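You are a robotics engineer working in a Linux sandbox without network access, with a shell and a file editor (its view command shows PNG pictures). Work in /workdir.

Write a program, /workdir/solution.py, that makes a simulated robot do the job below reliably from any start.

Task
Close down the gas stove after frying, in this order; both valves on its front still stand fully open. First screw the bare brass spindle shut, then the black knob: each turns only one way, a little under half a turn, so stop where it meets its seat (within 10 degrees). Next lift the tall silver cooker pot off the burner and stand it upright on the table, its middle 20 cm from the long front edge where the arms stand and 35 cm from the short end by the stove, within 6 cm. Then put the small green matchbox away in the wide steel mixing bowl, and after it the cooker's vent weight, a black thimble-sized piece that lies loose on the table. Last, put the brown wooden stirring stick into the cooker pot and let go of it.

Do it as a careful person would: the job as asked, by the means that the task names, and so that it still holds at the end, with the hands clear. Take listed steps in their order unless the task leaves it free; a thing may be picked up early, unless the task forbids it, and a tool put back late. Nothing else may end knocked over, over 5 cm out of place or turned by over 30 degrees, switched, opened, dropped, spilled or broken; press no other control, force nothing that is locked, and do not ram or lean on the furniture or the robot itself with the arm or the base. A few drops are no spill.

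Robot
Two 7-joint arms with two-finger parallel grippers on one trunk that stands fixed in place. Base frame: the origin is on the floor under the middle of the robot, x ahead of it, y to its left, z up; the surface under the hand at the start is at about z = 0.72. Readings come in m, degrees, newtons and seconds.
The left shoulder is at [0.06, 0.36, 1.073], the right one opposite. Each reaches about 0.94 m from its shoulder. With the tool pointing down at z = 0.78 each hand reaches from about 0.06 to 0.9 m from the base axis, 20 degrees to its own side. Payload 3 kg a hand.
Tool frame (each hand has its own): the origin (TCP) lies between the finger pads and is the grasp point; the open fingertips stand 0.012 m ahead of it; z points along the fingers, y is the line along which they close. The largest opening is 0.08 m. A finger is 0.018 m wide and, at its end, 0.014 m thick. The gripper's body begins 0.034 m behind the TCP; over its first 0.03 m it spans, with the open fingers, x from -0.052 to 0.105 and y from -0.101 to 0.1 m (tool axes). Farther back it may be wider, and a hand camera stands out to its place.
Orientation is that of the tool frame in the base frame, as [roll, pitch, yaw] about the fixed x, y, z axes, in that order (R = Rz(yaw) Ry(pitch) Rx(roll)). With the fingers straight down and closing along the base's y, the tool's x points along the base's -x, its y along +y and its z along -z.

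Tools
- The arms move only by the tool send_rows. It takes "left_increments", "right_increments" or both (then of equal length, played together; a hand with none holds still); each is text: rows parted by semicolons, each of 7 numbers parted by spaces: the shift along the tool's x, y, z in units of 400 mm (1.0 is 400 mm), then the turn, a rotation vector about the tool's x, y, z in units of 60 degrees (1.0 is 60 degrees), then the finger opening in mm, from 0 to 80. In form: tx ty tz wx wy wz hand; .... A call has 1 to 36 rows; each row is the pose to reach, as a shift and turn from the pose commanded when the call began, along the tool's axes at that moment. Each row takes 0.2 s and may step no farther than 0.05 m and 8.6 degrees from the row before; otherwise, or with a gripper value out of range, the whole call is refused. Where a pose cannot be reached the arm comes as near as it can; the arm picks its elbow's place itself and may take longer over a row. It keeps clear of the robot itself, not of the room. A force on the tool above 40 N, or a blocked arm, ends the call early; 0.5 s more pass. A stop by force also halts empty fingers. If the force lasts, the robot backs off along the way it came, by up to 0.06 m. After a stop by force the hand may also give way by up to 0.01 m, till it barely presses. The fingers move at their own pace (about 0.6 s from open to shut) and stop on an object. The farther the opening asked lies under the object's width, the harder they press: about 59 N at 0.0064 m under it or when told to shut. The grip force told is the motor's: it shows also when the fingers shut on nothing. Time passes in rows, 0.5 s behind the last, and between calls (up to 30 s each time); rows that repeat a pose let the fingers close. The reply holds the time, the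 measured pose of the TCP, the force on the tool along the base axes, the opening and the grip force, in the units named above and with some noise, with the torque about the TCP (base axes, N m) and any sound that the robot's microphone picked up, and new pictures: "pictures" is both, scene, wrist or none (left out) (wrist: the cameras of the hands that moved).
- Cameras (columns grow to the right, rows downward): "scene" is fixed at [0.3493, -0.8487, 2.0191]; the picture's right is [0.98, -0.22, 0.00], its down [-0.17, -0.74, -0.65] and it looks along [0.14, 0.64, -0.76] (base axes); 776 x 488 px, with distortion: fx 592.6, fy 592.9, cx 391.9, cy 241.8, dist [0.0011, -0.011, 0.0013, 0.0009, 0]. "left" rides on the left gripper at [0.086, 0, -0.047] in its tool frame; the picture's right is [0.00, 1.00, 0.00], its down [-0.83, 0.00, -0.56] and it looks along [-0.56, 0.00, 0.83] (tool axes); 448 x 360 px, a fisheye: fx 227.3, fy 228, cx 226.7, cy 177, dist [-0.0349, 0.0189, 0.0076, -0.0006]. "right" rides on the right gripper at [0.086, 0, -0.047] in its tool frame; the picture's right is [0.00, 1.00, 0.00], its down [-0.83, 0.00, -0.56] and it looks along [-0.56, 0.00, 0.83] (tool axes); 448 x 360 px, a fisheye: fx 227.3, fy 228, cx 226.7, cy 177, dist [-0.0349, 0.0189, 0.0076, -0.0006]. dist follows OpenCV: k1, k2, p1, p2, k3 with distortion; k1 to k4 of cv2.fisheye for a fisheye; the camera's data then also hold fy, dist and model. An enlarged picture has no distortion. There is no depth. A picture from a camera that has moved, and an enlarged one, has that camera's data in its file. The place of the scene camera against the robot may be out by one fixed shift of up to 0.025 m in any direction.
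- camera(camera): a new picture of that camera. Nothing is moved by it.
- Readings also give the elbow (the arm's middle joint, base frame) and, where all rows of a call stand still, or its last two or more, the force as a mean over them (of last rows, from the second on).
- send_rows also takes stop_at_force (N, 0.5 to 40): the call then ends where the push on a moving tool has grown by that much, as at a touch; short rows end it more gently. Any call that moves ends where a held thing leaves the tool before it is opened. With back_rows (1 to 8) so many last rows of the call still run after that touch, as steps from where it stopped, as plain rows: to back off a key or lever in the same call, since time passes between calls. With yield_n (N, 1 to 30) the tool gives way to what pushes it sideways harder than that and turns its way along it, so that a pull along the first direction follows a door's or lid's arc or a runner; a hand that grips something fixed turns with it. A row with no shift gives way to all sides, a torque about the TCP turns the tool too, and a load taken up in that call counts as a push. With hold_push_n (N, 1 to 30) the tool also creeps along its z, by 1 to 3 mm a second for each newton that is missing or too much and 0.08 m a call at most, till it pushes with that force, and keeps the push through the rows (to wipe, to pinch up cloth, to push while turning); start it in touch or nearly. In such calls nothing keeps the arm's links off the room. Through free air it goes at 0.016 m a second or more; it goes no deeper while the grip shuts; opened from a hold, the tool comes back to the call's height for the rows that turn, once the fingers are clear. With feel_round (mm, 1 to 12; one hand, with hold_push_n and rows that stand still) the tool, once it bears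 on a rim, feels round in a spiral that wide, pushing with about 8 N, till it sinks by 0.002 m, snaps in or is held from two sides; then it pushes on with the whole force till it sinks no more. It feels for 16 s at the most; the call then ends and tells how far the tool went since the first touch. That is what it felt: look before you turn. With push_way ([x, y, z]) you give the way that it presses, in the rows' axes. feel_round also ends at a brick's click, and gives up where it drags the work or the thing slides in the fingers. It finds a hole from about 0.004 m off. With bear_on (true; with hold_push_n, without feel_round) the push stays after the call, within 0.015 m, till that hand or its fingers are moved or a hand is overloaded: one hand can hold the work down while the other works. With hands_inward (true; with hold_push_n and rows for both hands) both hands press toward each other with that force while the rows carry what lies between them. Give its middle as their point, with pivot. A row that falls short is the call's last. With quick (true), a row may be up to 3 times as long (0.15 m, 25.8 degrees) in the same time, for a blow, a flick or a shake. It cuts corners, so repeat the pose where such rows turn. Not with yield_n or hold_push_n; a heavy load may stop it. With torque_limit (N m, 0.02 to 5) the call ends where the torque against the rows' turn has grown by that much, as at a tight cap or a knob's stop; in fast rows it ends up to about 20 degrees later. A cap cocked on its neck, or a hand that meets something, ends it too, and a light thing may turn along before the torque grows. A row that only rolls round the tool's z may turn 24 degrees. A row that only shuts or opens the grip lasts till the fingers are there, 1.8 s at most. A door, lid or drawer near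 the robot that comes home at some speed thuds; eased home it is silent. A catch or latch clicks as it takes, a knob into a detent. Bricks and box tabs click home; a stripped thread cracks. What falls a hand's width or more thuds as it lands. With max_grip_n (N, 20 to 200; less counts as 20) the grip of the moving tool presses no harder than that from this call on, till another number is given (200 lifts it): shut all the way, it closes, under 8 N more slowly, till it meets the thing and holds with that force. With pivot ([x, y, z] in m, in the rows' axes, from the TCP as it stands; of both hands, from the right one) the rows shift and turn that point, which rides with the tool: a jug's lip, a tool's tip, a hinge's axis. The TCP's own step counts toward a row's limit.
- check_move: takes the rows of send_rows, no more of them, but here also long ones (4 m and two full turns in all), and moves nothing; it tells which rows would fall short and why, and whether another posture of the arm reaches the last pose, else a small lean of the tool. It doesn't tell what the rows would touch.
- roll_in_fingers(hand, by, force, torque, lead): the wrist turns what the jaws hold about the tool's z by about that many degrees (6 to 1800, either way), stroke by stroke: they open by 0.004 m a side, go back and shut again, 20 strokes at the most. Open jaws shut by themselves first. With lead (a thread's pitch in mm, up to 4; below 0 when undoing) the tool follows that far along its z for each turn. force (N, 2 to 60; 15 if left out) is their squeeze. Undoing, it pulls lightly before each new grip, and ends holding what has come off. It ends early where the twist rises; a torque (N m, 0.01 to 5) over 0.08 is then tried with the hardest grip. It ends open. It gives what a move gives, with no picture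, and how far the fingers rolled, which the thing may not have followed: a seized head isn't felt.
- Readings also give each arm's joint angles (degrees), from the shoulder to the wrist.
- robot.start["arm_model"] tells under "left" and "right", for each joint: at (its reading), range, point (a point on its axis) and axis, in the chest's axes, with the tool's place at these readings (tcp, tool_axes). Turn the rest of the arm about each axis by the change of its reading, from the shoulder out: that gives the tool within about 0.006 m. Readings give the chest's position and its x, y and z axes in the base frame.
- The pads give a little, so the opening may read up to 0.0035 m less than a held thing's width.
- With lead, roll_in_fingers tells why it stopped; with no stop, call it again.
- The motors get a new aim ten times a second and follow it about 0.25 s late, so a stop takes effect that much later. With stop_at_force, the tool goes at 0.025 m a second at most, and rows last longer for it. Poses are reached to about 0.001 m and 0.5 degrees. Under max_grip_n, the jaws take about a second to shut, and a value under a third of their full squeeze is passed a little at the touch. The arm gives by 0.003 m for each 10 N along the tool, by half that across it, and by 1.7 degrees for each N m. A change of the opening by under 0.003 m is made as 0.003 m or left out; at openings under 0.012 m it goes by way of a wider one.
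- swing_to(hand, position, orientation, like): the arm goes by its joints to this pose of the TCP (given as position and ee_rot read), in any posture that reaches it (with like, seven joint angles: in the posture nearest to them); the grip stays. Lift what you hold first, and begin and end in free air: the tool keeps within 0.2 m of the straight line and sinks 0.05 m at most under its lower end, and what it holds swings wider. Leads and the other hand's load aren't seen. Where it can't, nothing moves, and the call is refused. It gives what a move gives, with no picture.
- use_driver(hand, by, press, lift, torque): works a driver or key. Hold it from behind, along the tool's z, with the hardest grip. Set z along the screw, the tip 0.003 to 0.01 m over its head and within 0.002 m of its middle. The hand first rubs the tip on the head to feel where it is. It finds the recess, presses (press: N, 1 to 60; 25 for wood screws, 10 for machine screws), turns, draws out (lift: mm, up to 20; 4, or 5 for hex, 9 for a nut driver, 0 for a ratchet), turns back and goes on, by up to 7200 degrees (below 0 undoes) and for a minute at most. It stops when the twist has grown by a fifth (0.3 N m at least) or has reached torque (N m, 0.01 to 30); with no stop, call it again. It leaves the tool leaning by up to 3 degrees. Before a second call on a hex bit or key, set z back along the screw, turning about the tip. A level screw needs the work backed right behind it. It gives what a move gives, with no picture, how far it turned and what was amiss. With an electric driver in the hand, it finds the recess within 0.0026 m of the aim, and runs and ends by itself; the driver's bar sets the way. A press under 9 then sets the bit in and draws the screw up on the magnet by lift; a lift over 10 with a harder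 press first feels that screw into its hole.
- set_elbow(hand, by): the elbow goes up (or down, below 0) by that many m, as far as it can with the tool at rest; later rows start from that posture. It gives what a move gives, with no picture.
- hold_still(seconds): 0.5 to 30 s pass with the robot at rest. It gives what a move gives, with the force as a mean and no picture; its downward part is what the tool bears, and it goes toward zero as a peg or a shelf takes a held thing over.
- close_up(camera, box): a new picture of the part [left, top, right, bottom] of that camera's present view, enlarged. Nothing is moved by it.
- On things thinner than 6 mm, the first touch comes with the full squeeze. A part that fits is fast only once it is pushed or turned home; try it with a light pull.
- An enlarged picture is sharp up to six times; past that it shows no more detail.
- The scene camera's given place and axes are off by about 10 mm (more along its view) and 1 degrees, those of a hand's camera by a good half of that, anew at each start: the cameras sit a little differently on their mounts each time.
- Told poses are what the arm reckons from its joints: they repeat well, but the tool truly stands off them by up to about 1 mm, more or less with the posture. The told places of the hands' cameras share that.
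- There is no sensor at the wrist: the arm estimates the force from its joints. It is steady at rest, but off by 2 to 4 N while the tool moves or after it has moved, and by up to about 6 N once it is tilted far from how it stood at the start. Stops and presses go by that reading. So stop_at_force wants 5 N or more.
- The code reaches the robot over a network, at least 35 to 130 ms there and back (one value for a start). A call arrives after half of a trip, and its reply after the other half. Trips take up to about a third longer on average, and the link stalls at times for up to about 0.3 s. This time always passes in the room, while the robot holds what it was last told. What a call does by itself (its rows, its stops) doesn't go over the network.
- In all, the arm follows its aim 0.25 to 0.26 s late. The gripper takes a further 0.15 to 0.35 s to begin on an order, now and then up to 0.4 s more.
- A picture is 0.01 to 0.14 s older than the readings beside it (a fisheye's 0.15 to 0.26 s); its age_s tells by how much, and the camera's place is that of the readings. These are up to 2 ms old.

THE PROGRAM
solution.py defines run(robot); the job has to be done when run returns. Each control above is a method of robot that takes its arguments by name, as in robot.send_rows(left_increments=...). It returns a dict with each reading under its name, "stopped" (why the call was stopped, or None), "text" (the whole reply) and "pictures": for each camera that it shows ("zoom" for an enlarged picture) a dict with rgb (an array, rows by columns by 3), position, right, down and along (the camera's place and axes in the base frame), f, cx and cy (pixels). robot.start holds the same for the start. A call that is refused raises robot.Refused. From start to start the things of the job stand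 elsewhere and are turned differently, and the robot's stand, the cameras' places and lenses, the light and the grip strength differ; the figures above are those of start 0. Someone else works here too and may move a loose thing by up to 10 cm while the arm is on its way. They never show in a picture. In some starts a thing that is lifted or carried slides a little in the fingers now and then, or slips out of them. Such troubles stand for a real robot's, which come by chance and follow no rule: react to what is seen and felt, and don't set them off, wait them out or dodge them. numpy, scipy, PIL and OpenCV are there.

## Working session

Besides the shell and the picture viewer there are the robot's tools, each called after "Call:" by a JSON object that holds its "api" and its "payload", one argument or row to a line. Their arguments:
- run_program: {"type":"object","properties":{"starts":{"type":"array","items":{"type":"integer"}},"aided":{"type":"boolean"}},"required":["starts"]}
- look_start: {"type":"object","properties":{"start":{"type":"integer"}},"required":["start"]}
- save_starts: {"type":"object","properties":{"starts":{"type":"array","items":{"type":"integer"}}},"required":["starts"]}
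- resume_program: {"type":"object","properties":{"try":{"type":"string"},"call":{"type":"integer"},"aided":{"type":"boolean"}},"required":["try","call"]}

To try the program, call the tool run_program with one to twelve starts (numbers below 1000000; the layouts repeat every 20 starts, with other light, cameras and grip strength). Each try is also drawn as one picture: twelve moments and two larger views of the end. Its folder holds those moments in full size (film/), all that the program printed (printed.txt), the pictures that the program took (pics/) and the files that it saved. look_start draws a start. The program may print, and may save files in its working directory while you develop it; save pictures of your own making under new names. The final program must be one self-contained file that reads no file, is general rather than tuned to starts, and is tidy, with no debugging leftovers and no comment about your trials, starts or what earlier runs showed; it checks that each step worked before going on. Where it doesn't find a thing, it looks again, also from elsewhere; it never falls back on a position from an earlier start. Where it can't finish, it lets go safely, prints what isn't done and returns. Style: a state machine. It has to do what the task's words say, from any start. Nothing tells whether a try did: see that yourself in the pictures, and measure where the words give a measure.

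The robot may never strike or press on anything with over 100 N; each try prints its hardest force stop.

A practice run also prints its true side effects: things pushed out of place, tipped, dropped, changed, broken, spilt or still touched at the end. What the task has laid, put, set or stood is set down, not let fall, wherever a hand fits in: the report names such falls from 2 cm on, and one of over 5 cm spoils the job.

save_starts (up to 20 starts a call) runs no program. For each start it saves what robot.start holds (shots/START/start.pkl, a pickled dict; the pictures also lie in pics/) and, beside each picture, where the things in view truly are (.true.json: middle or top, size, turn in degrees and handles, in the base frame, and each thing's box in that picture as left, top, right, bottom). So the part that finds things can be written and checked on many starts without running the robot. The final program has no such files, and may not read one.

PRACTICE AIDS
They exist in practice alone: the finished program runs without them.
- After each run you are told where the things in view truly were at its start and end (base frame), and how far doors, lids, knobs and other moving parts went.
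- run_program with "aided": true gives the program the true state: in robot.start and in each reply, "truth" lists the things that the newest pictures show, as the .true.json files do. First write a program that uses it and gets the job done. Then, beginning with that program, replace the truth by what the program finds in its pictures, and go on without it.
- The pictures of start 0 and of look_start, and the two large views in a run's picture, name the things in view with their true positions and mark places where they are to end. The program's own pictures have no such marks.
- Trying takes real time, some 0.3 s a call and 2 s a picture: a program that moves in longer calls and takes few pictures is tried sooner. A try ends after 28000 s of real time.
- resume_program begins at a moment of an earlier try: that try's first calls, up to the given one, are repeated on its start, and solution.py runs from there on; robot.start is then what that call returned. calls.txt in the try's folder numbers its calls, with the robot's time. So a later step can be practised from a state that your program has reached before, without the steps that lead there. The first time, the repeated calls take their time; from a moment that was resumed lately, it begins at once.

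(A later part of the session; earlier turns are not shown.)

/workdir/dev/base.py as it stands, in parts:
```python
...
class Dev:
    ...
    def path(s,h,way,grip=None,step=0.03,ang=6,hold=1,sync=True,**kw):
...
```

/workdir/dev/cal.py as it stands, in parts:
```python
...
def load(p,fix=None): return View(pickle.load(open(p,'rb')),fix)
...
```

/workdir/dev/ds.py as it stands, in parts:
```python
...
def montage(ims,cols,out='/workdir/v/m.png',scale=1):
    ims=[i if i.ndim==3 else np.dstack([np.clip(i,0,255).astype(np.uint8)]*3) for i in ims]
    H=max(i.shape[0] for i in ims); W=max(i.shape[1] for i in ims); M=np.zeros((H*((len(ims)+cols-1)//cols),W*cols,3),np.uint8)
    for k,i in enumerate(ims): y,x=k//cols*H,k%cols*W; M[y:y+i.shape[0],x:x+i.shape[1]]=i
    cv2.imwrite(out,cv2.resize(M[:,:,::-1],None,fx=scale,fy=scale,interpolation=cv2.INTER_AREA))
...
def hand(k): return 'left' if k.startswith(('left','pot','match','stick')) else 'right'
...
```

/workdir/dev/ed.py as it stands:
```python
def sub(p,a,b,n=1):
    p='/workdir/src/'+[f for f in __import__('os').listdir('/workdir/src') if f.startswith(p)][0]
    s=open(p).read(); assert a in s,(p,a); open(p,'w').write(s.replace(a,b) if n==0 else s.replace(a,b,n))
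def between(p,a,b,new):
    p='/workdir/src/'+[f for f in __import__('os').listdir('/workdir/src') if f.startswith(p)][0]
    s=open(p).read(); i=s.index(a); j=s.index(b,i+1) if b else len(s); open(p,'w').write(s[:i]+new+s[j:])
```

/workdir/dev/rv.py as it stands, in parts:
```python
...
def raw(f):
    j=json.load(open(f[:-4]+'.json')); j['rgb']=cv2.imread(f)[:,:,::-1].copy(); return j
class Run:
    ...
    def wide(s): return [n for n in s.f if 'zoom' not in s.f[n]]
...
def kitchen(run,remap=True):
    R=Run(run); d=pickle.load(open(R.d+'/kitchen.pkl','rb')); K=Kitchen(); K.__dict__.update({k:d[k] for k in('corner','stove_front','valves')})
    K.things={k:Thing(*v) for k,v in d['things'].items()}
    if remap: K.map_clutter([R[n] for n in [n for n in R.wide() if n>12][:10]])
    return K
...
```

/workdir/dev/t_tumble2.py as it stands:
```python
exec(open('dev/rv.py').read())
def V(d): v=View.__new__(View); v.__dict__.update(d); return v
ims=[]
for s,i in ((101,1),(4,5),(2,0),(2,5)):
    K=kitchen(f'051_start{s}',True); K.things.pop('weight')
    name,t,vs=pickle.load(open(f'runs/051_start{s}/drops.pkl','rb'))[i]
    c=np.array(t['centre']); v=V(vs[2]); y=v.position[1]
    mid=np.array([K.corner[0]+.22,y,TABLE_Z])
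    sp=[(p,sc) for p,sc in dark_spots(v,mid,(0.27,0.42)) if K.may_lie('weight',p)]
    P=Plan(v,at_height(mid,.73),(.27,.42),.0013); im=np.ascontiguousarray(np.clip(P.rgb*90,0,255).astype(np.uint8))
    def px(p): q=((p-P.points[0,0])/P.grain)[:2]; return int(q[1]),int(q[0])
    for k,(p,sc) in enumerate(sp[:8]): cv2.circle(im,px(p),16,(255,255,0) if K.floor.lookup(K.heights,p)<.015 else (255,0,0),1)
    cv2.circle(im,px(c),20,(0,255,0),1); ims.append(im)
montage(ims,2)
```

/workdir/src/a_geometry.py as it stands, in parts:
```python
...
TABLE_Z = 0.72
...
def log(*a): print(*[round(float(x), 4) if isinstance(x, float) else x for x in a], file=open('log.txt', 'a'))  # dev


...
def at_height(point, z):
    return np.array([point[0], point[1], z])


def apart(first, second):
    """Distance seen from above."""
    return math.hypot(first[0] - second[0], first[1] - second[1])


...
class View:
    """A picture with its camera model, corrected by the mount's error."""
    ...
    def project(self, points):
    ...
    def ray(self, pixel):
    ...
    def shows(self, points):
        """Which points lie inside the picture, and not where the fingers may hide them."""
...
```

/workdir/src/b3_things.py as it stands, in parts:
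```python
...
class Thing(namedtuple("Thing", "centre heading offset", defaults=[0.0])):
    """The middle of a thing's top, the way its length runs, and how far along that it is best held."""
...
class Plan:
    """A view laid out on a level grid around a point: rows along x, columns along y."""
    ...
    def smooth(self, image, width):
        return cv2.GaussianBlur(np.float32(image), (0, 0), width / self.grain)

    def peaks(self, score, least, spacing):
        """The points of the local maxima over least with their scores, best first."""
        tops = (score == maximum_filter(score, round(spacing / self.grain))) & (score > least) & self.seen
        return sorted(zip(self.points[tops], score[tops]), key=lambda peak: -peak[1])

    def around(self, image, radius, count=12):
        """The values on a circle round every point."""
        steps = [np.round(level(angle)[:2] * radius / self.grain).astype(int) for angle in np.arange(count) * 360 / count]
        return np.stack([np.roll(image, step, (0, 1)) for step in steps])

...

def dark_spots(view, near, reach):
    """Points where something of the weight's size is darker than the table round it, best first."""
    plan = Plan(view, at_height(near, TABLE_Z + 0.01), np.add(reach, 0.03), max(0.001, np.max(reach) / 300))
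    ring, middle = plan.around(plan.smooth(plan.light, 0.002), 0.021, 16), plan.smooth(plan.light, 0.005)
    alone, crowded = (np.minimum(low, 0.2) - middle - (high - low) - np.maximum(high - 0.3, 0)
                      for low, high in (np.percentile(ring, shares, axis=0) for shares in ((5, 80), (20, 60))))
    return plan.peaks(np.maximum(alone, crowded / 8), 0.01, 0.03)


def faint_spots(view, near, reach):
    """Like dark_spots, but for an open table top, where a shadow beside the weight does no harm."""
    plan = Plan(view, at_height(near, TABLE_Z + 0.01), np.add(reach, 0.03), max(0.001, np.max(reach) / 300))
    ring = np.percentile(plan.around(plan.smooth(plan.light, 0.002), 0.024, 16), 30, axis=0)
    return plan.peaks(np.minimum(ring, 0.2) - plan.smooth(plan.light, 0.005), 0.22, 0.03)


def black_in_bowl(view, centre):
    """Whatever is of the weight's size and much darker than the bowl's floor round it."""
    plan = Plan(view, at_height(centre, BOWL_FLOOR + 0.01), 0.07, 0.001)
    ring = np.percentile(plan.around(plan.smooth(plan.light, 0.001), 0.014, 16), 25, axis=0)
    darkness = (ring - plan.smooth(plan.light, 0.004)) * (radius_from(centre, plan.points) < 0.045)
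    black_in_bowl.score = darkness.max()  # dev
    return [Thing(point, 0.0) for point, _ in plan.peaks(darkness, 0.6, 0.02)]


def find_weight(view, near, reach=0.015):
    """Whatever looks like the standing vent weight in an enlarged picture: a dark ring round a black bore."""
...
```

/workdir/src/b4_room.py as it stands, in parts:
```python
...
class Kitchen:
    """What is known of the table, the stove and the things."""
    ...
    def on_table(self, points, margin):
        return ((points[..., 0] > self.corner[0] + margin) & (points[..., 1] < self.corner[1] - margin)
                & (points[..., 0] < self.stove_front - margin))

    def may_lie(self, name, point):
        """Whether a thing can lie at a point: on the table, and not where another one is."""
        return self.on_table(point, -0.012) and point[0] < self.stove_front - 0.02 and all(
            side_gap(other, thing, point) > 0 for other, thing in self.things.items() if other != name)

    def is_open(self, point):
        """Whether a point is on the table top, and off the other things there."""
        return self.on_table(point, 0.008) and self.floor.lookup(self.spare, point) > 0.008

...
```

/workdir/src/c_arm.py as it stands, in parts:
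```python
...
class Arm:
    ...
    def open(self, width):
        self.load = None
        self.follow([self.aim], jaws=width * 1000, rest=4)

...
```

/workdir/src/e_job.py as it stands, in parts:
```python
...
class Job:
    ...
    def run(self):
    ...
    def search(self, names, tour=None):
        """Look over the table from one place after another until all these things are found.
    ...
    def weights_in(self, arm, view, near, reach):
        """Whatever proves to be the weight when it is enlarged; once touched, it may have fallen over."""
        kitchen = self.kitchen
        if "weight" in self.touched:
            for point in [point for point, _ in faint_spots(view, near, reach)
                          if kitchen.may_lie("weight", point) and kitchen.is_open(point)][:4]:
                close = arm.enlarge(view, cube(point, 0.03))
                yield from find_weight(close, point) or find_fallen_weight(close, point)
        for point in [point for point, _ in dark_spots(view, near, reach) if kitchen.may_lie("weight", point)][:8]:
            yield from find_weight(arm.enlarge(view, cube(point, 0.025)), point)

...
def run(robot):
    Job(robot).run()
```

```bash
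cd /workdir; cp -r src /tmp/src_053; cat > /tmp/e.py <<'E'
exec(open('/workdir/dev/ed.py').read())
between('b3','def dark_spots','def black_in_bowl','''def light_around(plan, radius, on_table):
    """The light on a circle round every point; where that leaves the table, its opposite side stands in."""
    ring = plan.around(plan.smooth(plan.light, 0.002), radius, 16)
    return np.where(plan.around(on_table(plan.points, 0.008), radius, 16), ring, np.roll(ring, 8, axis=0))


def dark_spots(view, near, reach, on_table):
    """Points where something of the weight's size is darker than the table round it, best first."""
    plan = Plan(view, at_height(near, TABLE_Z + 0.01), np.add(reach, 0.03), max(0.001, np.max(reach) / 300))
    ring, middle = light_around(plan, 0.021, on_table), plan.smooth(plan.light, 0.005)
    alone, crowded = (np.minimum(low, 0.2) - middle - (high - low) - np.maximum(high - 0.3, 0)
                      for low, high in (np.percentile(ring, shares, axis=0) for shares in ((5, 80), (20, 60))))
    return plan.peaks(np.maximum(alone, crowded / 8), 0.01, 0.03)


def faint_spots(view, near, reach, on_table):
    """Like dark_spots, but for an open table top, where a shadow beside the weight does no harm."""
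    plan = Plan(view, at_height(near, TABLE_Z + 0.01), np.add(reach, 0.03), max(0.001, np.max(reach) / 300))
    ring = np.percentile(light_around(plan, 0.024, on_table), 30, axis=0)
    return plan.peaks(np.minimum(ring, 0.2) - plan.smooth(plan.light, 0.005), 0.22, 0.03)


''')
sub('e_','faint_spots(view, near, reach)','faint_spots(view, near, reach, kitchen.on_table)')
sub('e_','dark_spots(view, near, reach)','dark_spots(view, near, reach, kitchen.on_table)')
E
python3 /tmp/e.py; cat > /tmp/t.py <<'E'
exec(open('/workdir/dev/rv.py').read())
R=Run('053_start208')
K=Kitchen(); K.corner=np.array([.278,.522,.72]); K.stove_front=.752
W=np.array([.288,-.287,.738])
ims=[]
for n in R.wide()[:50]:
    v=R[n]
    sh=v.shows(W)
    if n<12 or not sh: continue
    px=v.project(W)
    o=[]
    for f in dark_spots,faint_spots:
        ds=[d for d in f(v,np.array([.5,v.position[1],.72]),(0.27,0.42),K.on_table) if K.may_lie('weight',d[0])]
        o.append(([(i,round(float(s),3)) for i,(p,s) in enumerate(ds) if apart(p,W)<0.025],len(ds)))
    print(n,R.hand[n],v.position,o)
    if R.hand[n]=='right':
        pl=Plan(v,W-Z*.008,.05,.0004); ims.append(np.uint8(np.clip(pl.rgb*110,0,255)))
montage(ims[:8],4)
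E
python3 /tmp/t.py
```

```text
14 right [ 0.3594 -0.2087  1.221 ] [([(5, 0.167)], 36), ([(5, 0.681)], 26)]
21 left [0.3599 0.2165 1.2071] [([], 32), ([], 17)]
25 left [0.3629 0.1765 1.1879] [([], 32), ([], 24)]
38 right [ 0.362  -0.2787  1.2012] [([(4, 0.149)], 38), ([(8, 0.628)], 22)]
97 right [ 0.3839 -0.1789  1.2211] [([(5, 0.13)], 37), ([(6, 0.701)], 30)]
104 left [0.3858 0.2481 1.2078] [([], 34), ([], 23)]
108 left [0.321  0.2117 1.1881] [([], 26), ([], 22)]
121 right [ 0.319  -0.2467  1.2011] [([(11, 0.07)], 30), ([(4, 0.635)], 21)]
179 right [ 0.3911 -0.2334  1.2205] [([(2, 0.174)], 34), ([(9, 0.645)], 26)]
185 left [0.3919 0.195  1.2077] [([], 39), ([], 24)]
190 left [0.3509 0.2571 1.1884] [([], 27), ([], 23)]
202 right [ 0.3505 -0.2007  1.2008] [([(1, 0.221)], 38), ([(6, 0.689)], 27)]
259 right [ 0.3387 -0.2429  1.2216] [([(5, 0.148)], 38), ([(7, 0.625)], 25)]
265 left [0.338  0.1826 1.2069] [([], 30), ([], 22)]
269 left [0.3967 0.2271 1.1872] [([], 35), ([], 25)]
281 right [ 0.3976 -0.2274  1.2011] [([(11, 0.075)], 35), ([(9, 0.663)], 28)]
335 right [ 0.3239 -0.1923  1.2212] [([(2, 0.175)], 38), ([(10, 0.618)], 26)]
340 left [0.324  0.2352 1.2071] [([], 35), ([], 19)]
344 left [0.3725 0.1797 1.1874] [([], 32), ([], 23)]
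356 right [ 0.3735 -0.2775  1.2018] [([(2, 0.202)], 35), ([(7, 0.678)], 25)]
```

View /workdir/v/m.png

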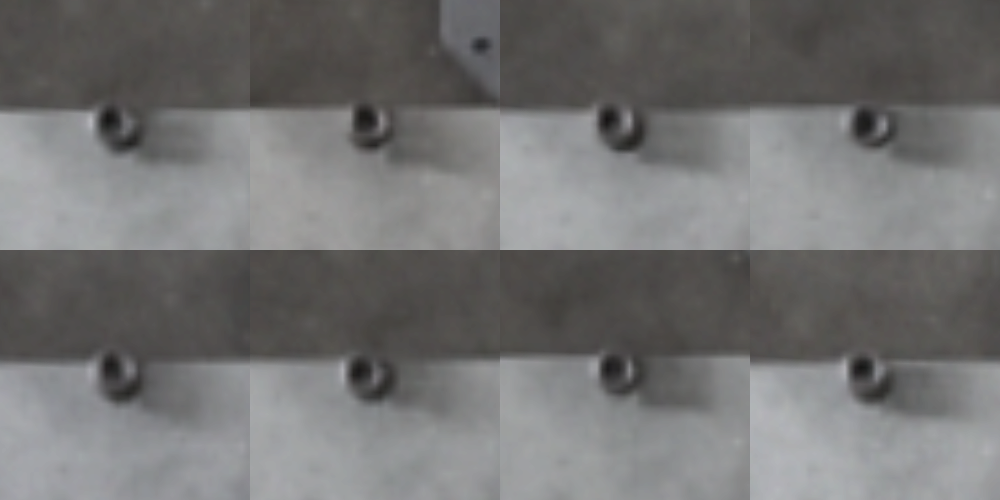

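```bash
cd /workdir; cat > dev/t_rank.py <<'E'
exec(open('/workdir/dev/rv.py').read())
import re
TRUE={}
for s in range(20):
    for f in glob.glob(f'/workdir/shots/{s}/**/*.true.json',recursive=True):
        j=json.load(open(f))
        for t in (j if isinstance(j,list) else j.get('things',j)):
            if 'weight' in t['name']: TRUE[s]=np.array(t['centre'])
data=[]
for d in sorted(glob.glob('/workdir/runs/0[3-5]*')):
    s=int(d.split('start')[1])
    if not os.path.exists(d+'/log.txt'): continue
    L=open(d+'/log.txt').read()
    m=re.search(r"corner \[([^\]]*)\] \{'spindle': array\(\[([^,]*),",L)
    if not m or any(x[0]==s for x in data): continue
    try: R=Run(d)
    except Exception as e: continue
    c=np.array(m[1].split(),float); 
    vs=[n for n in R.wide() if n>12][4:10]
    b=re.search(r"spot \w+ bowl \(array\(\[([^\]]*)\]",L)
    data.append((s,c,float(m[2])-.022,np.array(b[1].split(','),float),TRUE[s%20],[(raw(R.f[n]),R.mount[R.hand[n]]) for n in vs]))
pickle.dump(data,open('/workdir/dev/rank.pkl','wb')); print([x[0] for x in data])
E
python3 dev/t_rank.py; cat > /tmp/t.py <<'E'
exec(open('/workdir/dev/rv.py').read())
from multiprocessing import Pool
data=pickle.load(open('/workdir/dev/rank.pkl','rb'))
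def job(x):
    s,c,sf,b,W,vs=x
    K=Kitchen(); K.corner=c; K.stove_front=sf; K.things['bowl']=Thing(b,0)
    out=[]
    for f,ot in (dark_spots,lambda p,m:np.ones(p.shape[:-1],bool)),(dark_spots,K.on_table),(faint_spots,K.on_table):
        o=[]
        for r,m in vs:
            v=View(r,m)
            if not v.shows(W): o.append(' .'); continue
            ds=[d for d in f(v,np.array([c[0]+.22,v.position[1],.72]),(0.27,0.42),ot) if K.may_lie('weight',d[0])]
            i=[i for i,(p,s) in enumerate(ds) if apart(p,W)<0.02]
            o.append('%2d'%i[0] if i else ' -')
        out.append(' '.join(o))
    return f'{s:4d} '+'  |  '.join(out)
print('\n'.join(Pool(4).map(job,data)))
E
nproc; time python3 /tmp/t.py
```

```text
[0, 101, 105, 11, 18, 3, 2, 4, 7, 9, 201, 205, 206, 208, 210, 212, 213, 214, 215, 216, 217, 219]
2
   0  -  0  .  .  .  .  |  28  0  .  .  .  .  |   - 20  .  .  .  .
 101  -  3  .  .  0  .  |   - 16  .  .  1  .  |   - 20  .  .  2  .
 105  1  0  .  .  .  .  |   2  3  .  .  .  .  |   3 22  .  .  .  .
  11  -  0  .  .  .  .  |   -  2  .  .  .  .  |   -  6  .  .  .  .
  18  -  0  .  0  -  0  |   -  0  .  0  -  0  |   - 17  .  0  -  0
   3  -  0  .  0  0  0  |   -  0  .  0  0  0  |   - 17  .  0  0  1
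   2  -  0  .  .  .  .  |   - 10  .  .  .  .  |   - 18  .  .  .  .
   4  -  0  .  0  .  .  |   -  7  .  0  .  .  |   - 14  .  0  .  .
   7  -  1  .  .  .  .  |   -  3  .  .  .  .  |   -  9  .  .  .  .
   9  -  1  .  .  .  .  |   -  5  .  .  .  .  |   -  5  .  .  .  .
 201  -  3  .  .  0  .  |   - 20  .  .  0  .  |   - 18  .  .  0  .
 205  0  2  .  .  .  .  |   2  0  .  .  .  .  |   5 22  .  .  .  .
 206  5  0  .  .  .  .  |   0  7  .  .  .  .  |  16 15  .  .  .  .
 208  -  -  .  .  .  .  |   -  7  .  .  .  .  |   -  6  .  .  .  .
 210  0  0  -  0  0  0  |   1  0  -  0  0  0  |  17 20  -  5  0  1
 212  0  0  0  0  0  0  |   1  0  0  0  0  0  |  24 18  1  5  2  1
 213  2  0  .  .  .  .  |   2  4  .  .  .  .  |  10 12  .  .  .  .
 214  -  0  .  0  0  .  |   -  0  .  0  0  .  |   -  4  .  1  0  .
 215  -  3  .  .  .  .  |   - 16  .  .  .  .  |   - 10  .  .  .  .
 216  -  0  .  0  -  .  |   - 12  .  0  -  .  |   - 21  .  0  -  .
 217  -  2  .  .  .  .  |   - 20  .  .  .  .  |   -  8  .  .  .  .
 219  -  0  .  .  .  .  |   -  0  .  .  .  .  |   - 14  .  .  .  .
real	0m26.062s
user	0m44.519s
sys	0m2.590s
```

```bash
cd /workdir; cat > /tmp/t2.py <<'E'
exec(open('/workdir/dev/rv.py').read())
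data=pickle.load(open('/workdir/dev/rank.pkl','rb'))
ims=[]
for x in data:
    s,c,sf,b,W,vs=x
    if s not in(201,208,217,216): continue
    K=Kitchen(); K.corner=c; K.stove_front=sf; K.things['bowl']=Thing(b,0)
    v=View(*vs[1]); im=cv2.resize(v.rgb,None,fx=1.5,fy=1.5)
    ds=[d for d in dark_spots(v,np.array([c[0]+.22,v.position[1],.72]),(0.27,0.42),K.on_table) if K.may_lie('weight',d[0])]
    print(s,[(round(p[0]-c[0],3),round(float(q),2)) for p,q in ds[:12]],sf-c[0])
    for i,(p,q) in enumerate(ds[:20]):
        px=tuple(int(a*1.5) for a in v.project(p)); cv2.circle(im,px,7,(255,0,0),1); cv2.putText(im,str(i),(px[0]+6,px[1]-6),0,.4,(255,255,0))
    ims.append(im[:420])
montage(ims,2)
E
python3 /tmp/t2.py
```

```text
201 [(0.001, 0.2), (0.005, 0.19), (0.005, 0.17), (0.005, 0.17), (0.007, 0.16), (0.005, 0.14), (0.005, 0.14), (0.007, 0.13), (0.007, 0.13), (0.005, 0.13), (0.007, 0.12), (-0.0, 0.11)] 0.47600000000000003
208 [(0.008, 0.3), (0.008, 0.27), (0.01, 0.18), (0.01, 0.18), (0.008, 0.17), (-0.0, 0.16), (0.007, 0.15), (0.01, 0.13), (0.004, 0.12), (0.007, 0.11), (0.007, 0.09), (0.008, 0.09)] 0.478
216 [(0.008, 0.25), (0.007, 0.19), (0.008, 0.19), (0.007, 0.19), (0.01, 0.16), (0.007, 0.15), (0.007, 0.14), (0.012, 0.13), (0.005, 0.13), (0.01, 0.12), (0.007, 0.12), (-0.0, 0.12)] 0.48000000000000004
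217 [(0.005, 0.21), (0.007, 0.19), (0.402, 0.13), (0.007, 0.13), (0.005, 0.12), (0.005, 0.1), (0.007, 0.09), (0.005, 0.09), (0.007, 0.08), (0.005, 0.08), (0.007, 0.08), (0.007, 0.08)] 0.48
```

View /workdir/v/m.png

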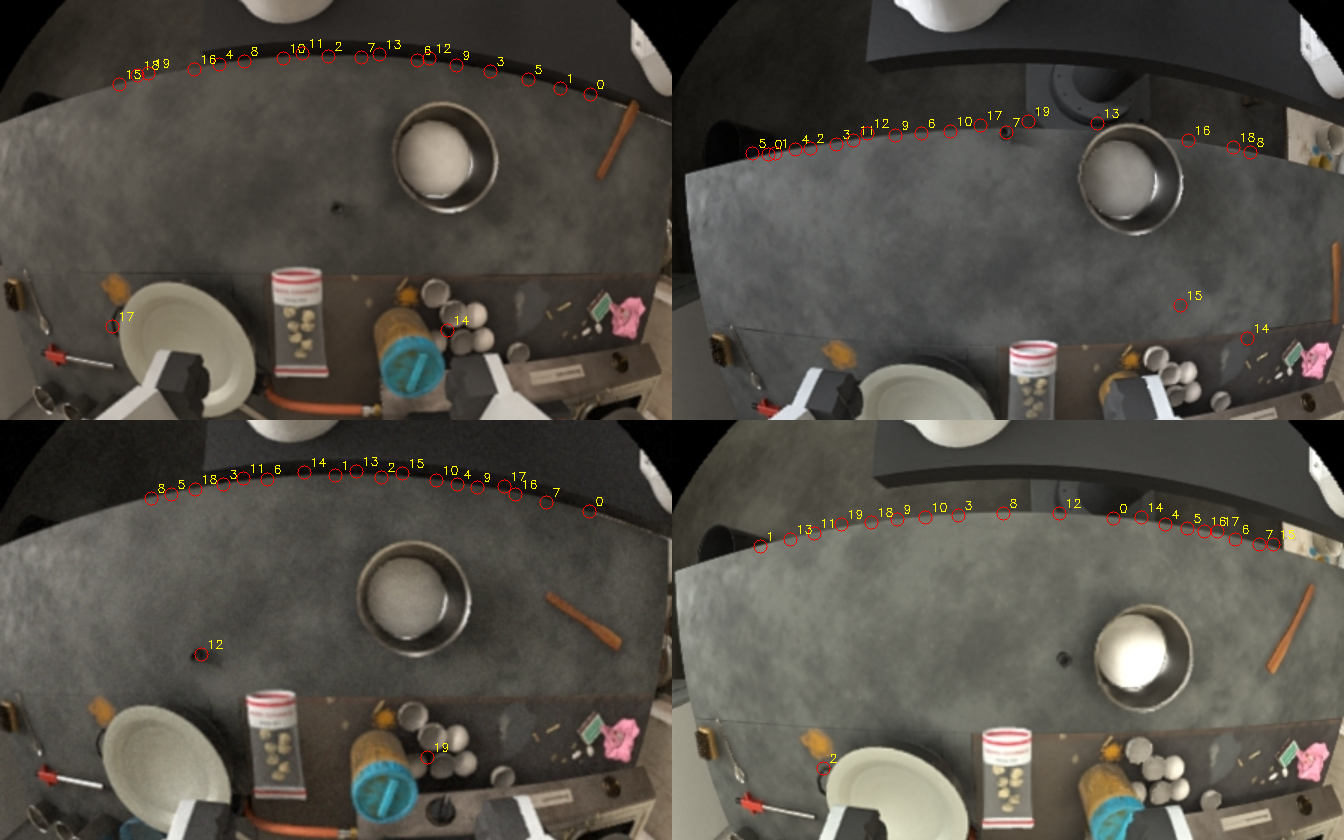

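```bash
cd /workdir; cp /tmp/src_053/b3_things.py /tmp/src_053/e_job.py src/; cat > /tmp/e.py <<'E'
exec(open('/workdir/dev/ed.py').read())
between('b3','def dark_spots','def faint_spots','''def dark_spots(view, near, reach, on_table):
    """Points where something of the weight's size is darker than the table round it, best first."""
    plan = Plan(view, at_height(near, TABLE_Z + 0.01), np.add(reach, 0.03), max(0.001, np.max(reach) / 300))
    ring, middle = plan.around(plan.smooth(plan.light, 0.002), 0.021, 16), plan.smooth(plan.light, 0.005)
    alone, crowded = (np.minimum(low, 0.2) - middle - (high - low) - np.maximum(high - 0.3, 0)
                      for low, high in (np.percentile(ring, shares, axis=0) for shares in ((5, 80), (20, 60))))
    opposite_sides = np.mean(np.split(plan.around(middle, 0.021, 16), 2), axis=0)
    at_edge = (opposite_sides.min(axis=0) - middle - 0.05) * ~on_table(plan.points, 0.02)
    return plan.peaks(np.max([alone, crowded / 8, at_edge], axis=0), 0.01, 0.03)


''')
sub('e_','''        for point in [point for point, _ in dark_spots(view, near, reach) if kitchen.may_lie("weight", point)][:8]:''',
'''        spots = dark_spots(view, near, reach, kitchen.on_table)
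        for point in [point for point, _ in spots if kitchen.may_lie("weight", point)][:8]:''')
E
python3 /tmp/e.py; sed -i 's/,(faint_spots,K.on_table):/:/' /tmp/t.py; python3 /tmp/t.py; sed -i 's/(201,208,217,216)/(208,)/' /tmp/t2.py; python3 /tmp/t2.py
```

```text
   0  -  0  .  .  .  .  |   -  3  .  .  .  .
 101  -  3  .  .  0  .  |   -  5  .  .  1  .
 105  1  0  .  .  .  .  |   4  2  .  .  .  .
  11  -  0  .  .  .  .  |   -  5  .  .  .  .
  18  -  0  .  0  -  0  |   -  0  .  0  -  0
   3  -  0  .  0  0  0  |   -  2  .  0  1  0
   2  -  0  .  .  .  .  |   -  4  .  .  .  .
   4  -  0  .  0  .  .  |   -  5  .  0  .  .
   7  -  1  .  .  .  .  |   -  5  .  .  .  .
   9  -  1  .  .  .  .  |   -  5  .  .  .  .
 201  -  3  .  .  0  .  |   -  6  .  .  0  .
 205  0  2  .  .  .  .  |   3  4  .  .  .  .
 206  5  0  .  .  .  .  |   9  4  .  .  .  .
 208  -  -  .  .  .  .  |   -  1  .  .  .  .
 210  0  0  -  0  0  0  |   1  2  -  0  0  0
 212  0  0  0  0  0  0  |   1  0  0  0  0  0
 213  2  0  .  .  .  .  |  11  4  .  .  .  .
 214  -  0  .  0  0  .  |   -  0  .  0  2  .
 215  -  3  .  .  .  .  |   -  8  .  .  .  .
 216  -  0  .  0  -  .  |   -  4  .  0  -  .
 217  -  2  .  .  .  .  |   -  6  .  .  .  .
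 219  -  0  .  .  .  .  |   -  3  .  .  .  .
208 [(-0.004, 0.33), (0.012, 0.29), (-0.007, 0.25), (-0.004, 0.17), (-0.007, 0.07), (0.336, 0.07), (0.263, 0.06), (-0.003, 0.03), (-0.003, 0.03), (0.351, 0.03), (0.351, 0.03), (0.344, 0.03)] 0.478
```

```bash
cd /workdir; sed -i 's/(208,)/(208,213,215,206)/; s/vs\[1\]/vs[0 if s in(213,206) else 1]/' /tmp/t2.py; python3 /tmp/t2.py
```

```text
206 [(-0.006, 0.4), (0.012, 0.38), (0.292, 0.15), (-0.002, 0.13), (0.255, 0.08), (0.262, 0.06), (0.425, 0.06), (0.409, 0.06), (0.327, 0.05), (0.218, 0.04), (0.414, 0.04), (0.388, 0.04)] 0.47600000000000003
208 [(-0.004, 0.33), (0.012, 0.29), (-0.007, 0.25), (-0.004, 0.17), (-0.007, 0.07), (0.336, 0.07), (0.263, 0.06), (-0.003, 0.03), (-0.003, 0.03), (0.351, 0.03), (0.351, 0.03), (0.344, 0.03)] 0.478
213 [(0.326, 0.63), (0.068, 0.62), (-0.011, 0.48), (-0.011, 0.27), (-0.01, 0.27), (-0.007, 0.23), (-0.009, 0.19), (0.008, 0.15), (0.242, 0.15), (0.404, 0.09), (0.173, 0.07), (0.075, 0.04)] 0.48
215 [(-0.006, 0.63), (-0.002, 0.32), (-0.006, 0.27), (-0.007, 0.24), (-0.006, 0.2), (-0.01, 0.15), (0.395, 0.09), (0.266, 0.04), (0.179, 0.04), (-0.007, 0.03), (0.354, 0.02), (0.348, 0.02)] 0.478
```

View /workdir/v/m.png

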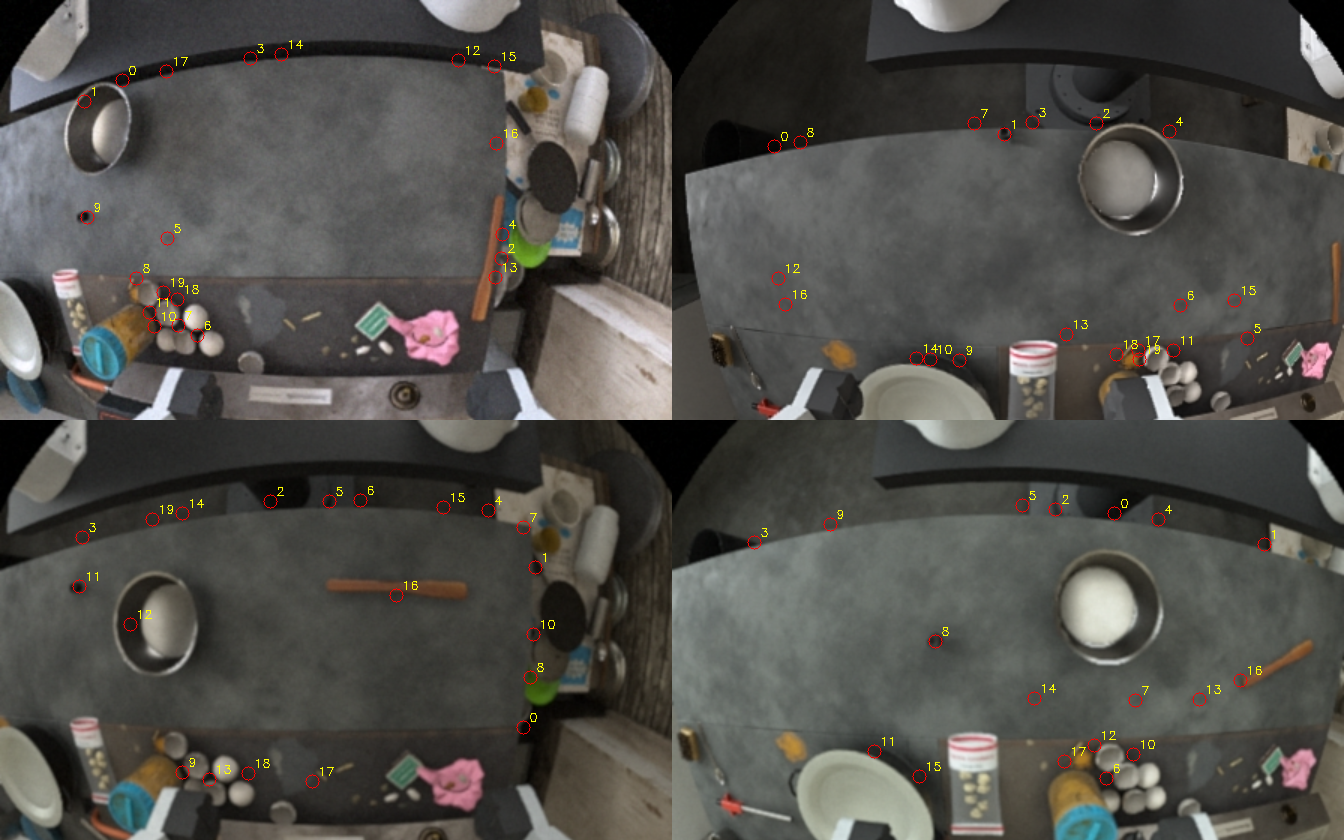

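```bash
cd /workdir; cp /tmp/src_053/b3_things.py /tmp/src_053/e_job.py src/; cat > /tmp/t.py <<'E'
exec(open('/workdir/dev/rv.py').read())
from multiprocessing import Pool
data=pickle.load(open('/workdir/dev/rank.pkl','rb'))
def blob(view,near,reach,k,r=0.021):
    plan = Plan(view, at_height(near, TABLE_Z + 0.01), np.add(reach, 0.03), max(0.001, np.max(reach) / 300))
    middle=plan.smooth(plan.light, 0.005)
    ring=plan.around(middle, r, 16)
    opp=np.mean(np.split(np.minimum(ring,0.2), 2), axis=0).min(axis=0)
    tint=np.ptp(np.log(plan.smooth(plan.rgb, 0.012)),axis=-1)
    return plan.peaks(opp-middle-k[0]*np.maximum(ring.max(0)-0.3,0)-k[1]*tint,0.05,0.03)
def job(x):
    s,c,sf,b,W,vs=x
    K=Kitchen(); K.corner=c; K.stove_front=sf; K.things['bowl']=Thing(b,0)
    out=[]
    for k in (0,0),(1,0),(1,1):
        o=[]
        for r,m in vs:
            v=View(r,m)
            if not v.shows(W): o.append('     .'); continue
            ds=[d for d in blob(v,np.array([c[0]+.22,v.position[1],.72]),(0.27,0.42),k) if K.may_lie('weight',d[0]) and K.on_table(d[0],0)]
            i=[(i,s) for i,(p,s) in enumerate(ds) if apart(p,W)<0.02]
            o.append('%2d(%2d)'%(i[0][0],i[0][1]*100) if i else '     -')
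        out.append(' '.join(o[:2]+o[3:5]))
    return f'{s:4d} '+' | '.join(out)
print('\n'.join(Pool(2).map(job,data)))
E
python3 /tmp/t.py
```

```text
   0      -  2(51)      .      . |      -  0(51)      .      . |      -  0(50)      .      .
 101      -  6(48)      .  0(97) |      -  2(48)      .  2(76) |      -  1(46)      .  2(71)
 105  0(82)  5(38)      .      . |  1(68)  2(38)      .      . |  0(62)  2(36)      .      .
  11      -  1(44)      .      . |      -  1(44)      .      . |      -  1(42)      .      .
  18      -  1(69)  0(93)      - |      -  0(69)  0(93)      - |      -  0(66)  0(92)      -
   3      -  1(62)  0(77)  0(83) |      -  1(59)  0(49)  0(39) |      -  0(56)  0(48)  0(35)
   2      -  4(43)      .      . |      -  2(43)      .      . |      -  2(40)      .      .
   4      -  1(63)  0(88)      . |      -  1(63)  0(88)      . |      -  0(61)  0(86)      .
   7      -  1(55)      .      . |      -  0(55)      .      . |      -  0(55)      .      .
   9      -  2(40)      .      . |      -  2(40)      .      . |      -  0(38)      .      .
 201      -  5(42)      .  0(75) |      -  1(42)      .  0(75) |      -  1(41)      .  0(72)
 205  1(96)  7(35)      .      . |  0(95)  3(35)      .      . |  0(87)  3(33)      .      .
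 206 10(37)  1(54)      .      . | 16(11)  1(54)      .      . |      -  1(53)      .      .
 208      -  1(33)      .      . |      -  1(33)      .      . |      -  1(32)      .      .
 210  0(81)  1(45)  1(46)  0(76) |  0(81)  0(45)  1(46)  0(76) |  0(77)  0(36)  1(38)  0(74)
 212  2(67)  1(50)  1(59)  0(72) |  0(67)  1(50)  0(59)  0(72) |  0(64)  0(48)  0(58)  0(67)
 213 10(22)  1(50)      .      . |      -  1(50)      .      . |      -  0(49)      .      .
 214      -  0(58)  0(80)  0(65) |      -  0(58)  0(80)  0(65) |      -  0(57)  0(78)  0(60)
 215      -  2(40)      .      . |      -  2(40)      .      . |      -  1(39)      .      .
 216      -  1(57)  0(95)      - |      -  1(57)  0(95)      - |      -  1(55)  0(89)      -
 217      -  1(52)      .      . |      -  0(52)      .      . |      -  0(51)      .      .
 219      -  1(48)      .      . |      -  0(48)      .      . |      -  0(47)      .      .
```

```bash
cd /workdir; ls dev; cat dev/t_tumble3.py 2>/dev/null || cat dev/t_tumble2.py; cat dev/t_false.py; ls -la runs/*/drops.pkl
```

```text
base.py
cal.py
clr.py
clr2.py
clr3.py
ds.py
e1.py
e10.py
e11.py
e12.py
e13.py
e14.py
e15.py
e2.py
e3.py
e4.py
e5.py
e6.py
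e7.py
e8.py
e9.py
e_head.py
ed.py
fing.py
geo.py
geo2.py
geo3.py
kin.py
kin2.py
lay.py
lg.sh
push.py
push2.py
push3.py
rank.pkl
rv.py
t1.py
t2.py
t3.py
t4.py
t5.py
t6.py
t7.py
t8.py
t9.py
t_bag.py
t_false.py
t_rank.py
t_room.py
t_tumble.py
t_tumble2.py
t_tumble3.py
t_tumble4.py
exec(open('dev/rv.py').read())
def V(d): v=View.__new__(View); v.__dict__.update(d); return v
def lumps(view,near,reach=0.02,least=0.0):
    plan = Plan(view, at_height(near, TABLE_Z + WEIGHT_SIZE[2] / 2), np.add(reach, 0.025), 0.0005)
    light = plan.smooth(plan.light, 0.0005)
    rings = np.stack([plan.around(light, radius, 16) for radius in np.arange(0.007, 0.0165, 0.001)])
    edges = np.sort((rings[2:] - rings[:-2]).max(axis=0),axis=0)
    outer=np.sort(rings[-1],axis=0); inner=plan.smooth(light,0.004)
    dark=outer[8]-inner
    score=plan.smooth(np.clip(edges[2:12],0,0.3).mean(axis=0)*(dark>0.15)*(outer[12]<0.35)*(radius_from(near,plan.points)<reach),0.0015)
    return plan.peaks(score,least,0.02)
if __name__=='__main__':
  for s in (101,4,2):
    for name,t,vs in pickle.load(open(f'runs/051_start{s}/drops.pkl','rb')):
        if name!='weight': continue
        c=np.array(t['centre'])
        print(s,t['tilt'],[[(round(float(sc),2),np.round((p-c)[:2]*1000).tolist()) for p,sc in lumps(V(vs[k]),c+[.005,-.005,0])[:2]] for k in (0,1,3)])
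  neg=[];ims=[]
  for run in '050_start0 050_start101 050_start18 050_start2 050_start3 050_start4 050_start7 050_start9 049_start105 049_start11'.split():
    R=Run(run); K=kitchen(run,False); w=K.things['weight'].centre; out=[]
    for n in R.f:
        if 'zoom' in R.f[n] and n>12:
            v=R[n]
            if v.position[2]<1.1: continue
            ray=v.ray(np.array(v.gray.shape[::-1])/2); p=v.position+ray*(.73-v.position[2])/ray[2]
            l=lumps(v,p); sc=round(float(l[0][1]),2) if l else 0
            if apart(p,w)<.03: out.append(f'*{sc}')
            elif sc>.08: out.append(str(sc)); ims.append((sc,cv2.resize(v.rgb,(160,160))))
    print(run,out)
  ims.sort(key=lambda e:-e[0]); print([s for s,_ in ims[:16]])
  if ims: montage([i for _,i in ims[:16]],8)
exec(open('dev/rv.py').read())
def V(d): v=View.__new__(View); v.__dict__.update(d); return v
def feat(v,c):
    P=Plan(v,at_height(c,.729),.045,.0004); L=P.smooth(P.light,.0004); m=len(L)//2
    inner=P.smooth(L,.004)[m,m]; r=np.concatenate([P.around(L,q,24)[:,m,m] for q in (.015,.018,.021)])
    return np.round([np.percentile(r,50)-inner,np.percentile(r,90)-inner,np.percentile(r,90)-np.percentile(r,50),np.percentile(r,75)-np.percentile(r,35)],2)
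pos=[];neg=[];bp=[];bn=[]
for s in (101,4,2):
    for name,t,vs in pickle.load(open(f'runs/051_start{s}/drops.pkl','rb')):
        if name=='weight':
            for k in (1,3):
                r=find_fallen_weight(V(vs[k]),np.array(t['centre']))
                if r: pos.append(feat(V(vs[k]),r[0].centre))
for run in sorted(glob.glob('runs/052_*')+glob.glob('runs/050_*')):
    R=Run(run); K=kitchen(run,False)
    for n in R.f:
        if 'zoom' in R.f[n] and n>12:
            v=R[n]; ray=v.ray(np.array(v.gray.shape[::-1])/2); p=v.position+ray*(.73-v.position[2])/ray[2]
            if not K.on_table(p,0) or p[0]>K.stove_front-.015: continue
            eggs=p[0]>K.corner[0]+.34 and p[1]>K.corner[1]-.65
            r=find_fallen_weight(v,p)
            if r: (neg if eggs else pos).append(feat(v,r[0].centre))
            r=find_weight(v,p,.022)
            if r: (bn if eggs else bp).append([*feat(v,r[0].centre),find_weight.score[0]])
for name,a in (('pos',pos),('neg',neg),('bore pos',bp),('bore neg',bn)):
    print(name,len(a)); 
    if len(a): print(np.percentile(a,[0,5,50,95,100],axis=0).T.round(2))
-rw-r--r-- 1 agent agent 10139294 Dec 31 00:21 runs/051_start101/drops.pkl
-rw-r--r-- 1 agent agent 40556448 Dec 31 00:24 runs/051_start2/drops.pkl
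-rw-r--r-- 1 agent agent 40556448 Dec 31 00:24 runs/051_start4/drops.pkl
```

```bash
cd /workdir; cat > /tmp/t.py <<'E'
exec(open('/workdir/dev/rv.py').read())
from multiprocessing import Pool
def V(d): v=View.__new__(View); v.__dict__.update(d); return v
def blob(view,near,reach):
    plan = Plan(view, at_height(near, TABLE_Z + 0.01), np.add(reach, 0.03), max(0.001, np.max(reach) / 300))
    middle=plan.smooth(plan.light, 0.005)
    ring=plan.around(middle, 0.021, 16)
    darker=np.mean(np.split(np.minimum(ring,0.2), 2), axis=0).min(axis=0)-middle
    tint=np.ptp(np.log(plan.smooth(plan.rgb, 0.012)),axis=-1)
    return plan.peaks(np.maximum(darker-np.maximum(ring.max(0)-0.3,0)-tint,darker/3),0.04,0.03)
def rk(ds,K,W,op=False):
    ds=[d for d in ds if K.may_lie('weight',d[0]) and (not op or K.is_open(d[0]))]
    i=[(i,s) for i,(p,s) in enumerate(ds) if apart(p,W)<0.015]
    return '%d(%d)/%d'%(i[0][0],i[0][1]*100,len(ds)) if i else '-'
def job(run):
    try: R=Run(run); K=kitchen(run,False)
    except Exception as e: return run+' x'
    K.things.pop('stick',0);K.things.pop('matchbox',0)
    out=[];last=None
    for n in R.f:
        if n<12: continue
        if 'zoom' not in R.f[n]: last=n; continue
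        v=R[n]; ray=v.ray(np.array(v.gray.shape[::-1])/2); p=v.position+ray*(.73-v.position[2])/ray[2]
        if ray[2]>-.4 or not K.on_table(p,-.01) or last is None: continue
        r=find_weight(v,p,.02)
        if r and find_weight.score[0]>.8:
            w=R[last]; W=r[0].centre; h=w.position[2]
            a=(np.array([K.corner[0]+.22,w.position[1],.72]),(0.27,0.42)) if h>1.1 else (W,.12) if h>.88 else (W,.03)
            out.append(f'{"WHL"[int(h<1.1)+int(h<.88)]} {rk(dark_spots(w,*a),K,W)}>{rk(blob(w,*a),K,W)}'); last=None
    return run[-8:]+' '+'  '.join(out[:7])
if __name__=='__main__':
  print('\n'.join(Pool(2).map(job,sorted(glob.glob('runs/05[023]_*')))))
  for s in (101,4,2):
    K=kitchen(f'runs/051_start{s}')
    for name,t,vs in pickle.load(open(f'runs/051_start{s}/drops.pkl','rb')):
        if name=='weight':
            c=np.array(t['centre']); o=[]
            for k in range(len(vs)):
                w=V(vs[k])
                if w.lens is None: continue
                a=(np.array([K.corner[0]+.22,w.position[1],.72]),(0.27,0.42)) if w.position[2]>1.1 else (c,.12)
                o.append(rk(faint_spots(w,*a),K,c,1)+'>'+rk(blob(w,*a),K,c,1))
            print(s,t['tilt'],o)
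E
time python3 /tmp/t.py
```

```text
0_start0 W 0(24)/21>2(45)/52  W 0(32)/16>0(55)/55  H 0(42)/8>2(68)/8  L 0(37)/2>0(61)/3
start101 W 4(4)/18>1(50)/35  W ->1(48)/44  H 0(10)/5>0(79)/7  L 0(21)/1>0(83)/3
_start18 W 0(46)/16>0(63)/50  W 0(53)/20>0(70)/40  H 0(65)/1>0(77)/8  L 0(28)/2>1(46)/4  H 0(87)/4>0(89)/7  H 0(83)/4>0(87)/7  H 0(83)/4>0(89)/7
0_start2 H 0(44)/3>0(82)/5  L 0(39)/1>0(72)/2
0_start3 H 0(48)/6>0(73)/10  L 0(61)/4>0(83)/3
0_start4 W 0(17)/18>1(61)/41  W 1(21)/13>1(70)/40  H 0(33)/1>0(84)/7  L 0(21)/3>0(61)/4
0_start7 W 1(20)/17>1(55)/43  W 0(12)/13>1(53)/32  H 0(32)/4>0(95)/8  H 0(39)/3>0(92)/8
0_start9 W 1(7)/14>2(38)/42  W 0(11)/13>1(43)/36  H 0(29)/2>0(67)/11  L 0(30)/1>0(64)/3
start101 W 3(4)/18>2(45)/37  W 1(4)/13>3(39)/42  W 3(5)/19>0(49)/40  H 0(11)/5>0(80)/7  L 0(18)/1>0(79)/5  H 1(23)/5>0(94)/6  H 0(12)/7>0(71)/7
_start11 W 0(28)/15>1(52)/45  H 0(42)/2>0(72)/3  L 0(60)/2>0(82)/5  W 0(35)/19>1(52)/48  H 0(41)/4>0(79)/7  L 0(43)/2>0(77)/4
2_start2 H 0(39)/3>0(77)/8  L 0(37)/1>0(71)/2  W 0(31)/24>2(44)/49  H 0(58)/7>0(84)/9  L 0(45)/1>0(74)/3  H 0(44)/7>0(89)/13  L 0(39)/1>0(80)/2
2_start4 W 0(24)/17>0(68)/43  W 0(40)/12>0(85)/49  H 0(29)/1>0(80)/7  L 0(18)/3>0(58)/3
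start201 W 3(3)/14>1(41)/39  W 0(12)/15>1(47)/46  H 0(52)/5>0(83)/8  L 0(51)/1>0(79)/3
start205 W 0(13)/14>2(34)/45  H 0(34)/2>0(64)/4  H 0(23)/2>0(58)/6  L 0(20)/3>1(71)/4
start206 H 0(52)/5>0(88)/8  L 0(31)/1>0(81)/4
runs/053_start208 x
start210 W 0(71)/15>0(77)/34  W 0(27)/14>2(37)/42  H 0(46)/8>0(76)/8  L 0(21)/2>0(52)/2
start212 W 0(55)/20>1(64)/49  W 0(38)/10>0(54)/45  H 0(61)/10>0(65)/13  L 0(70)/2>0(83)/2
start213 W 0(22)/20>1(49)/45  W 0(32)/15>0(59)/42  H 0(46)/5>0(80)/10  L 0(58)/1>0(81)/3
start214 W 0(42)/18>0(57)/46  W 0(46)/18>0(59)/36  H 0(66)/1>0(96)/9  L 0(43)/2>0(75)/2
start215 W 0(16)/12>1(47)/35  H 0(50)/7>0(73)/8  L 0(45)/1>0(64)/2
start216 W 0(11)/19>1(55)/48  W 0(34)/16>0(68)/56  H 0(27)/1>0(76)/12  L 0(18)/2>0(77)/3
start217 H 2(5)/6>0(66)/7  H 3(5)/5>0(64)/10  H 2(5)/5>0(65)/8  H 2(5)/5>0(64)/6  H 2(5)/5>0(64)/7
start219 W 0(21)/15>1(47)/46  W 0(36)/16>1(61)/42  H 0(38)/3>0(74)/6  L 0(48)/1>0(78)/2
101 0 ['0(95)/2>0(82)/4', '0(61)/2>0(45)/16']
101 180 ['0(47)/1>0(21)/4', '->0(27)/16']
4 0 ['0(97)/1>0(83)/1', '0(93)/3>0(77)/24']
4 0 ['0(101)/1>0(85)/1', '0(103)/2>0(87)/25']
4 93 ['->0(96)/3', '0(94)/2>0(89)/25']
4 93 ['0(46)/1>0(38)/1', '0(100)/2>0(95)/21']
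4 90 ['0(54)/1>0(36)/2', '0(97)/2>0(84)/25']
4 90 ['0(64)/1>0(46)/1', '0(100)/1>0(89)/22']
2 90 ['0(60)/2>0(52)/5', '->-']
2 93 ['->-', '0(72)/3>0(58)/7']
2 0 ['0(96)/2>0(85)/6', '0(67)/3>0(65)/10']
2 0 ['0(90)/1>0(66)/5', '0(71)/2>0(67)/8']
2 0 ['0(96)/1>0(86)/3', '0(62)/3>0(57)/11']
2 93 ['0(40)/2>0(28)/3', '0(54)/3>0(40)/9']
real	0m53.635s
user	1m26.389s
sys	0m2.898s
```

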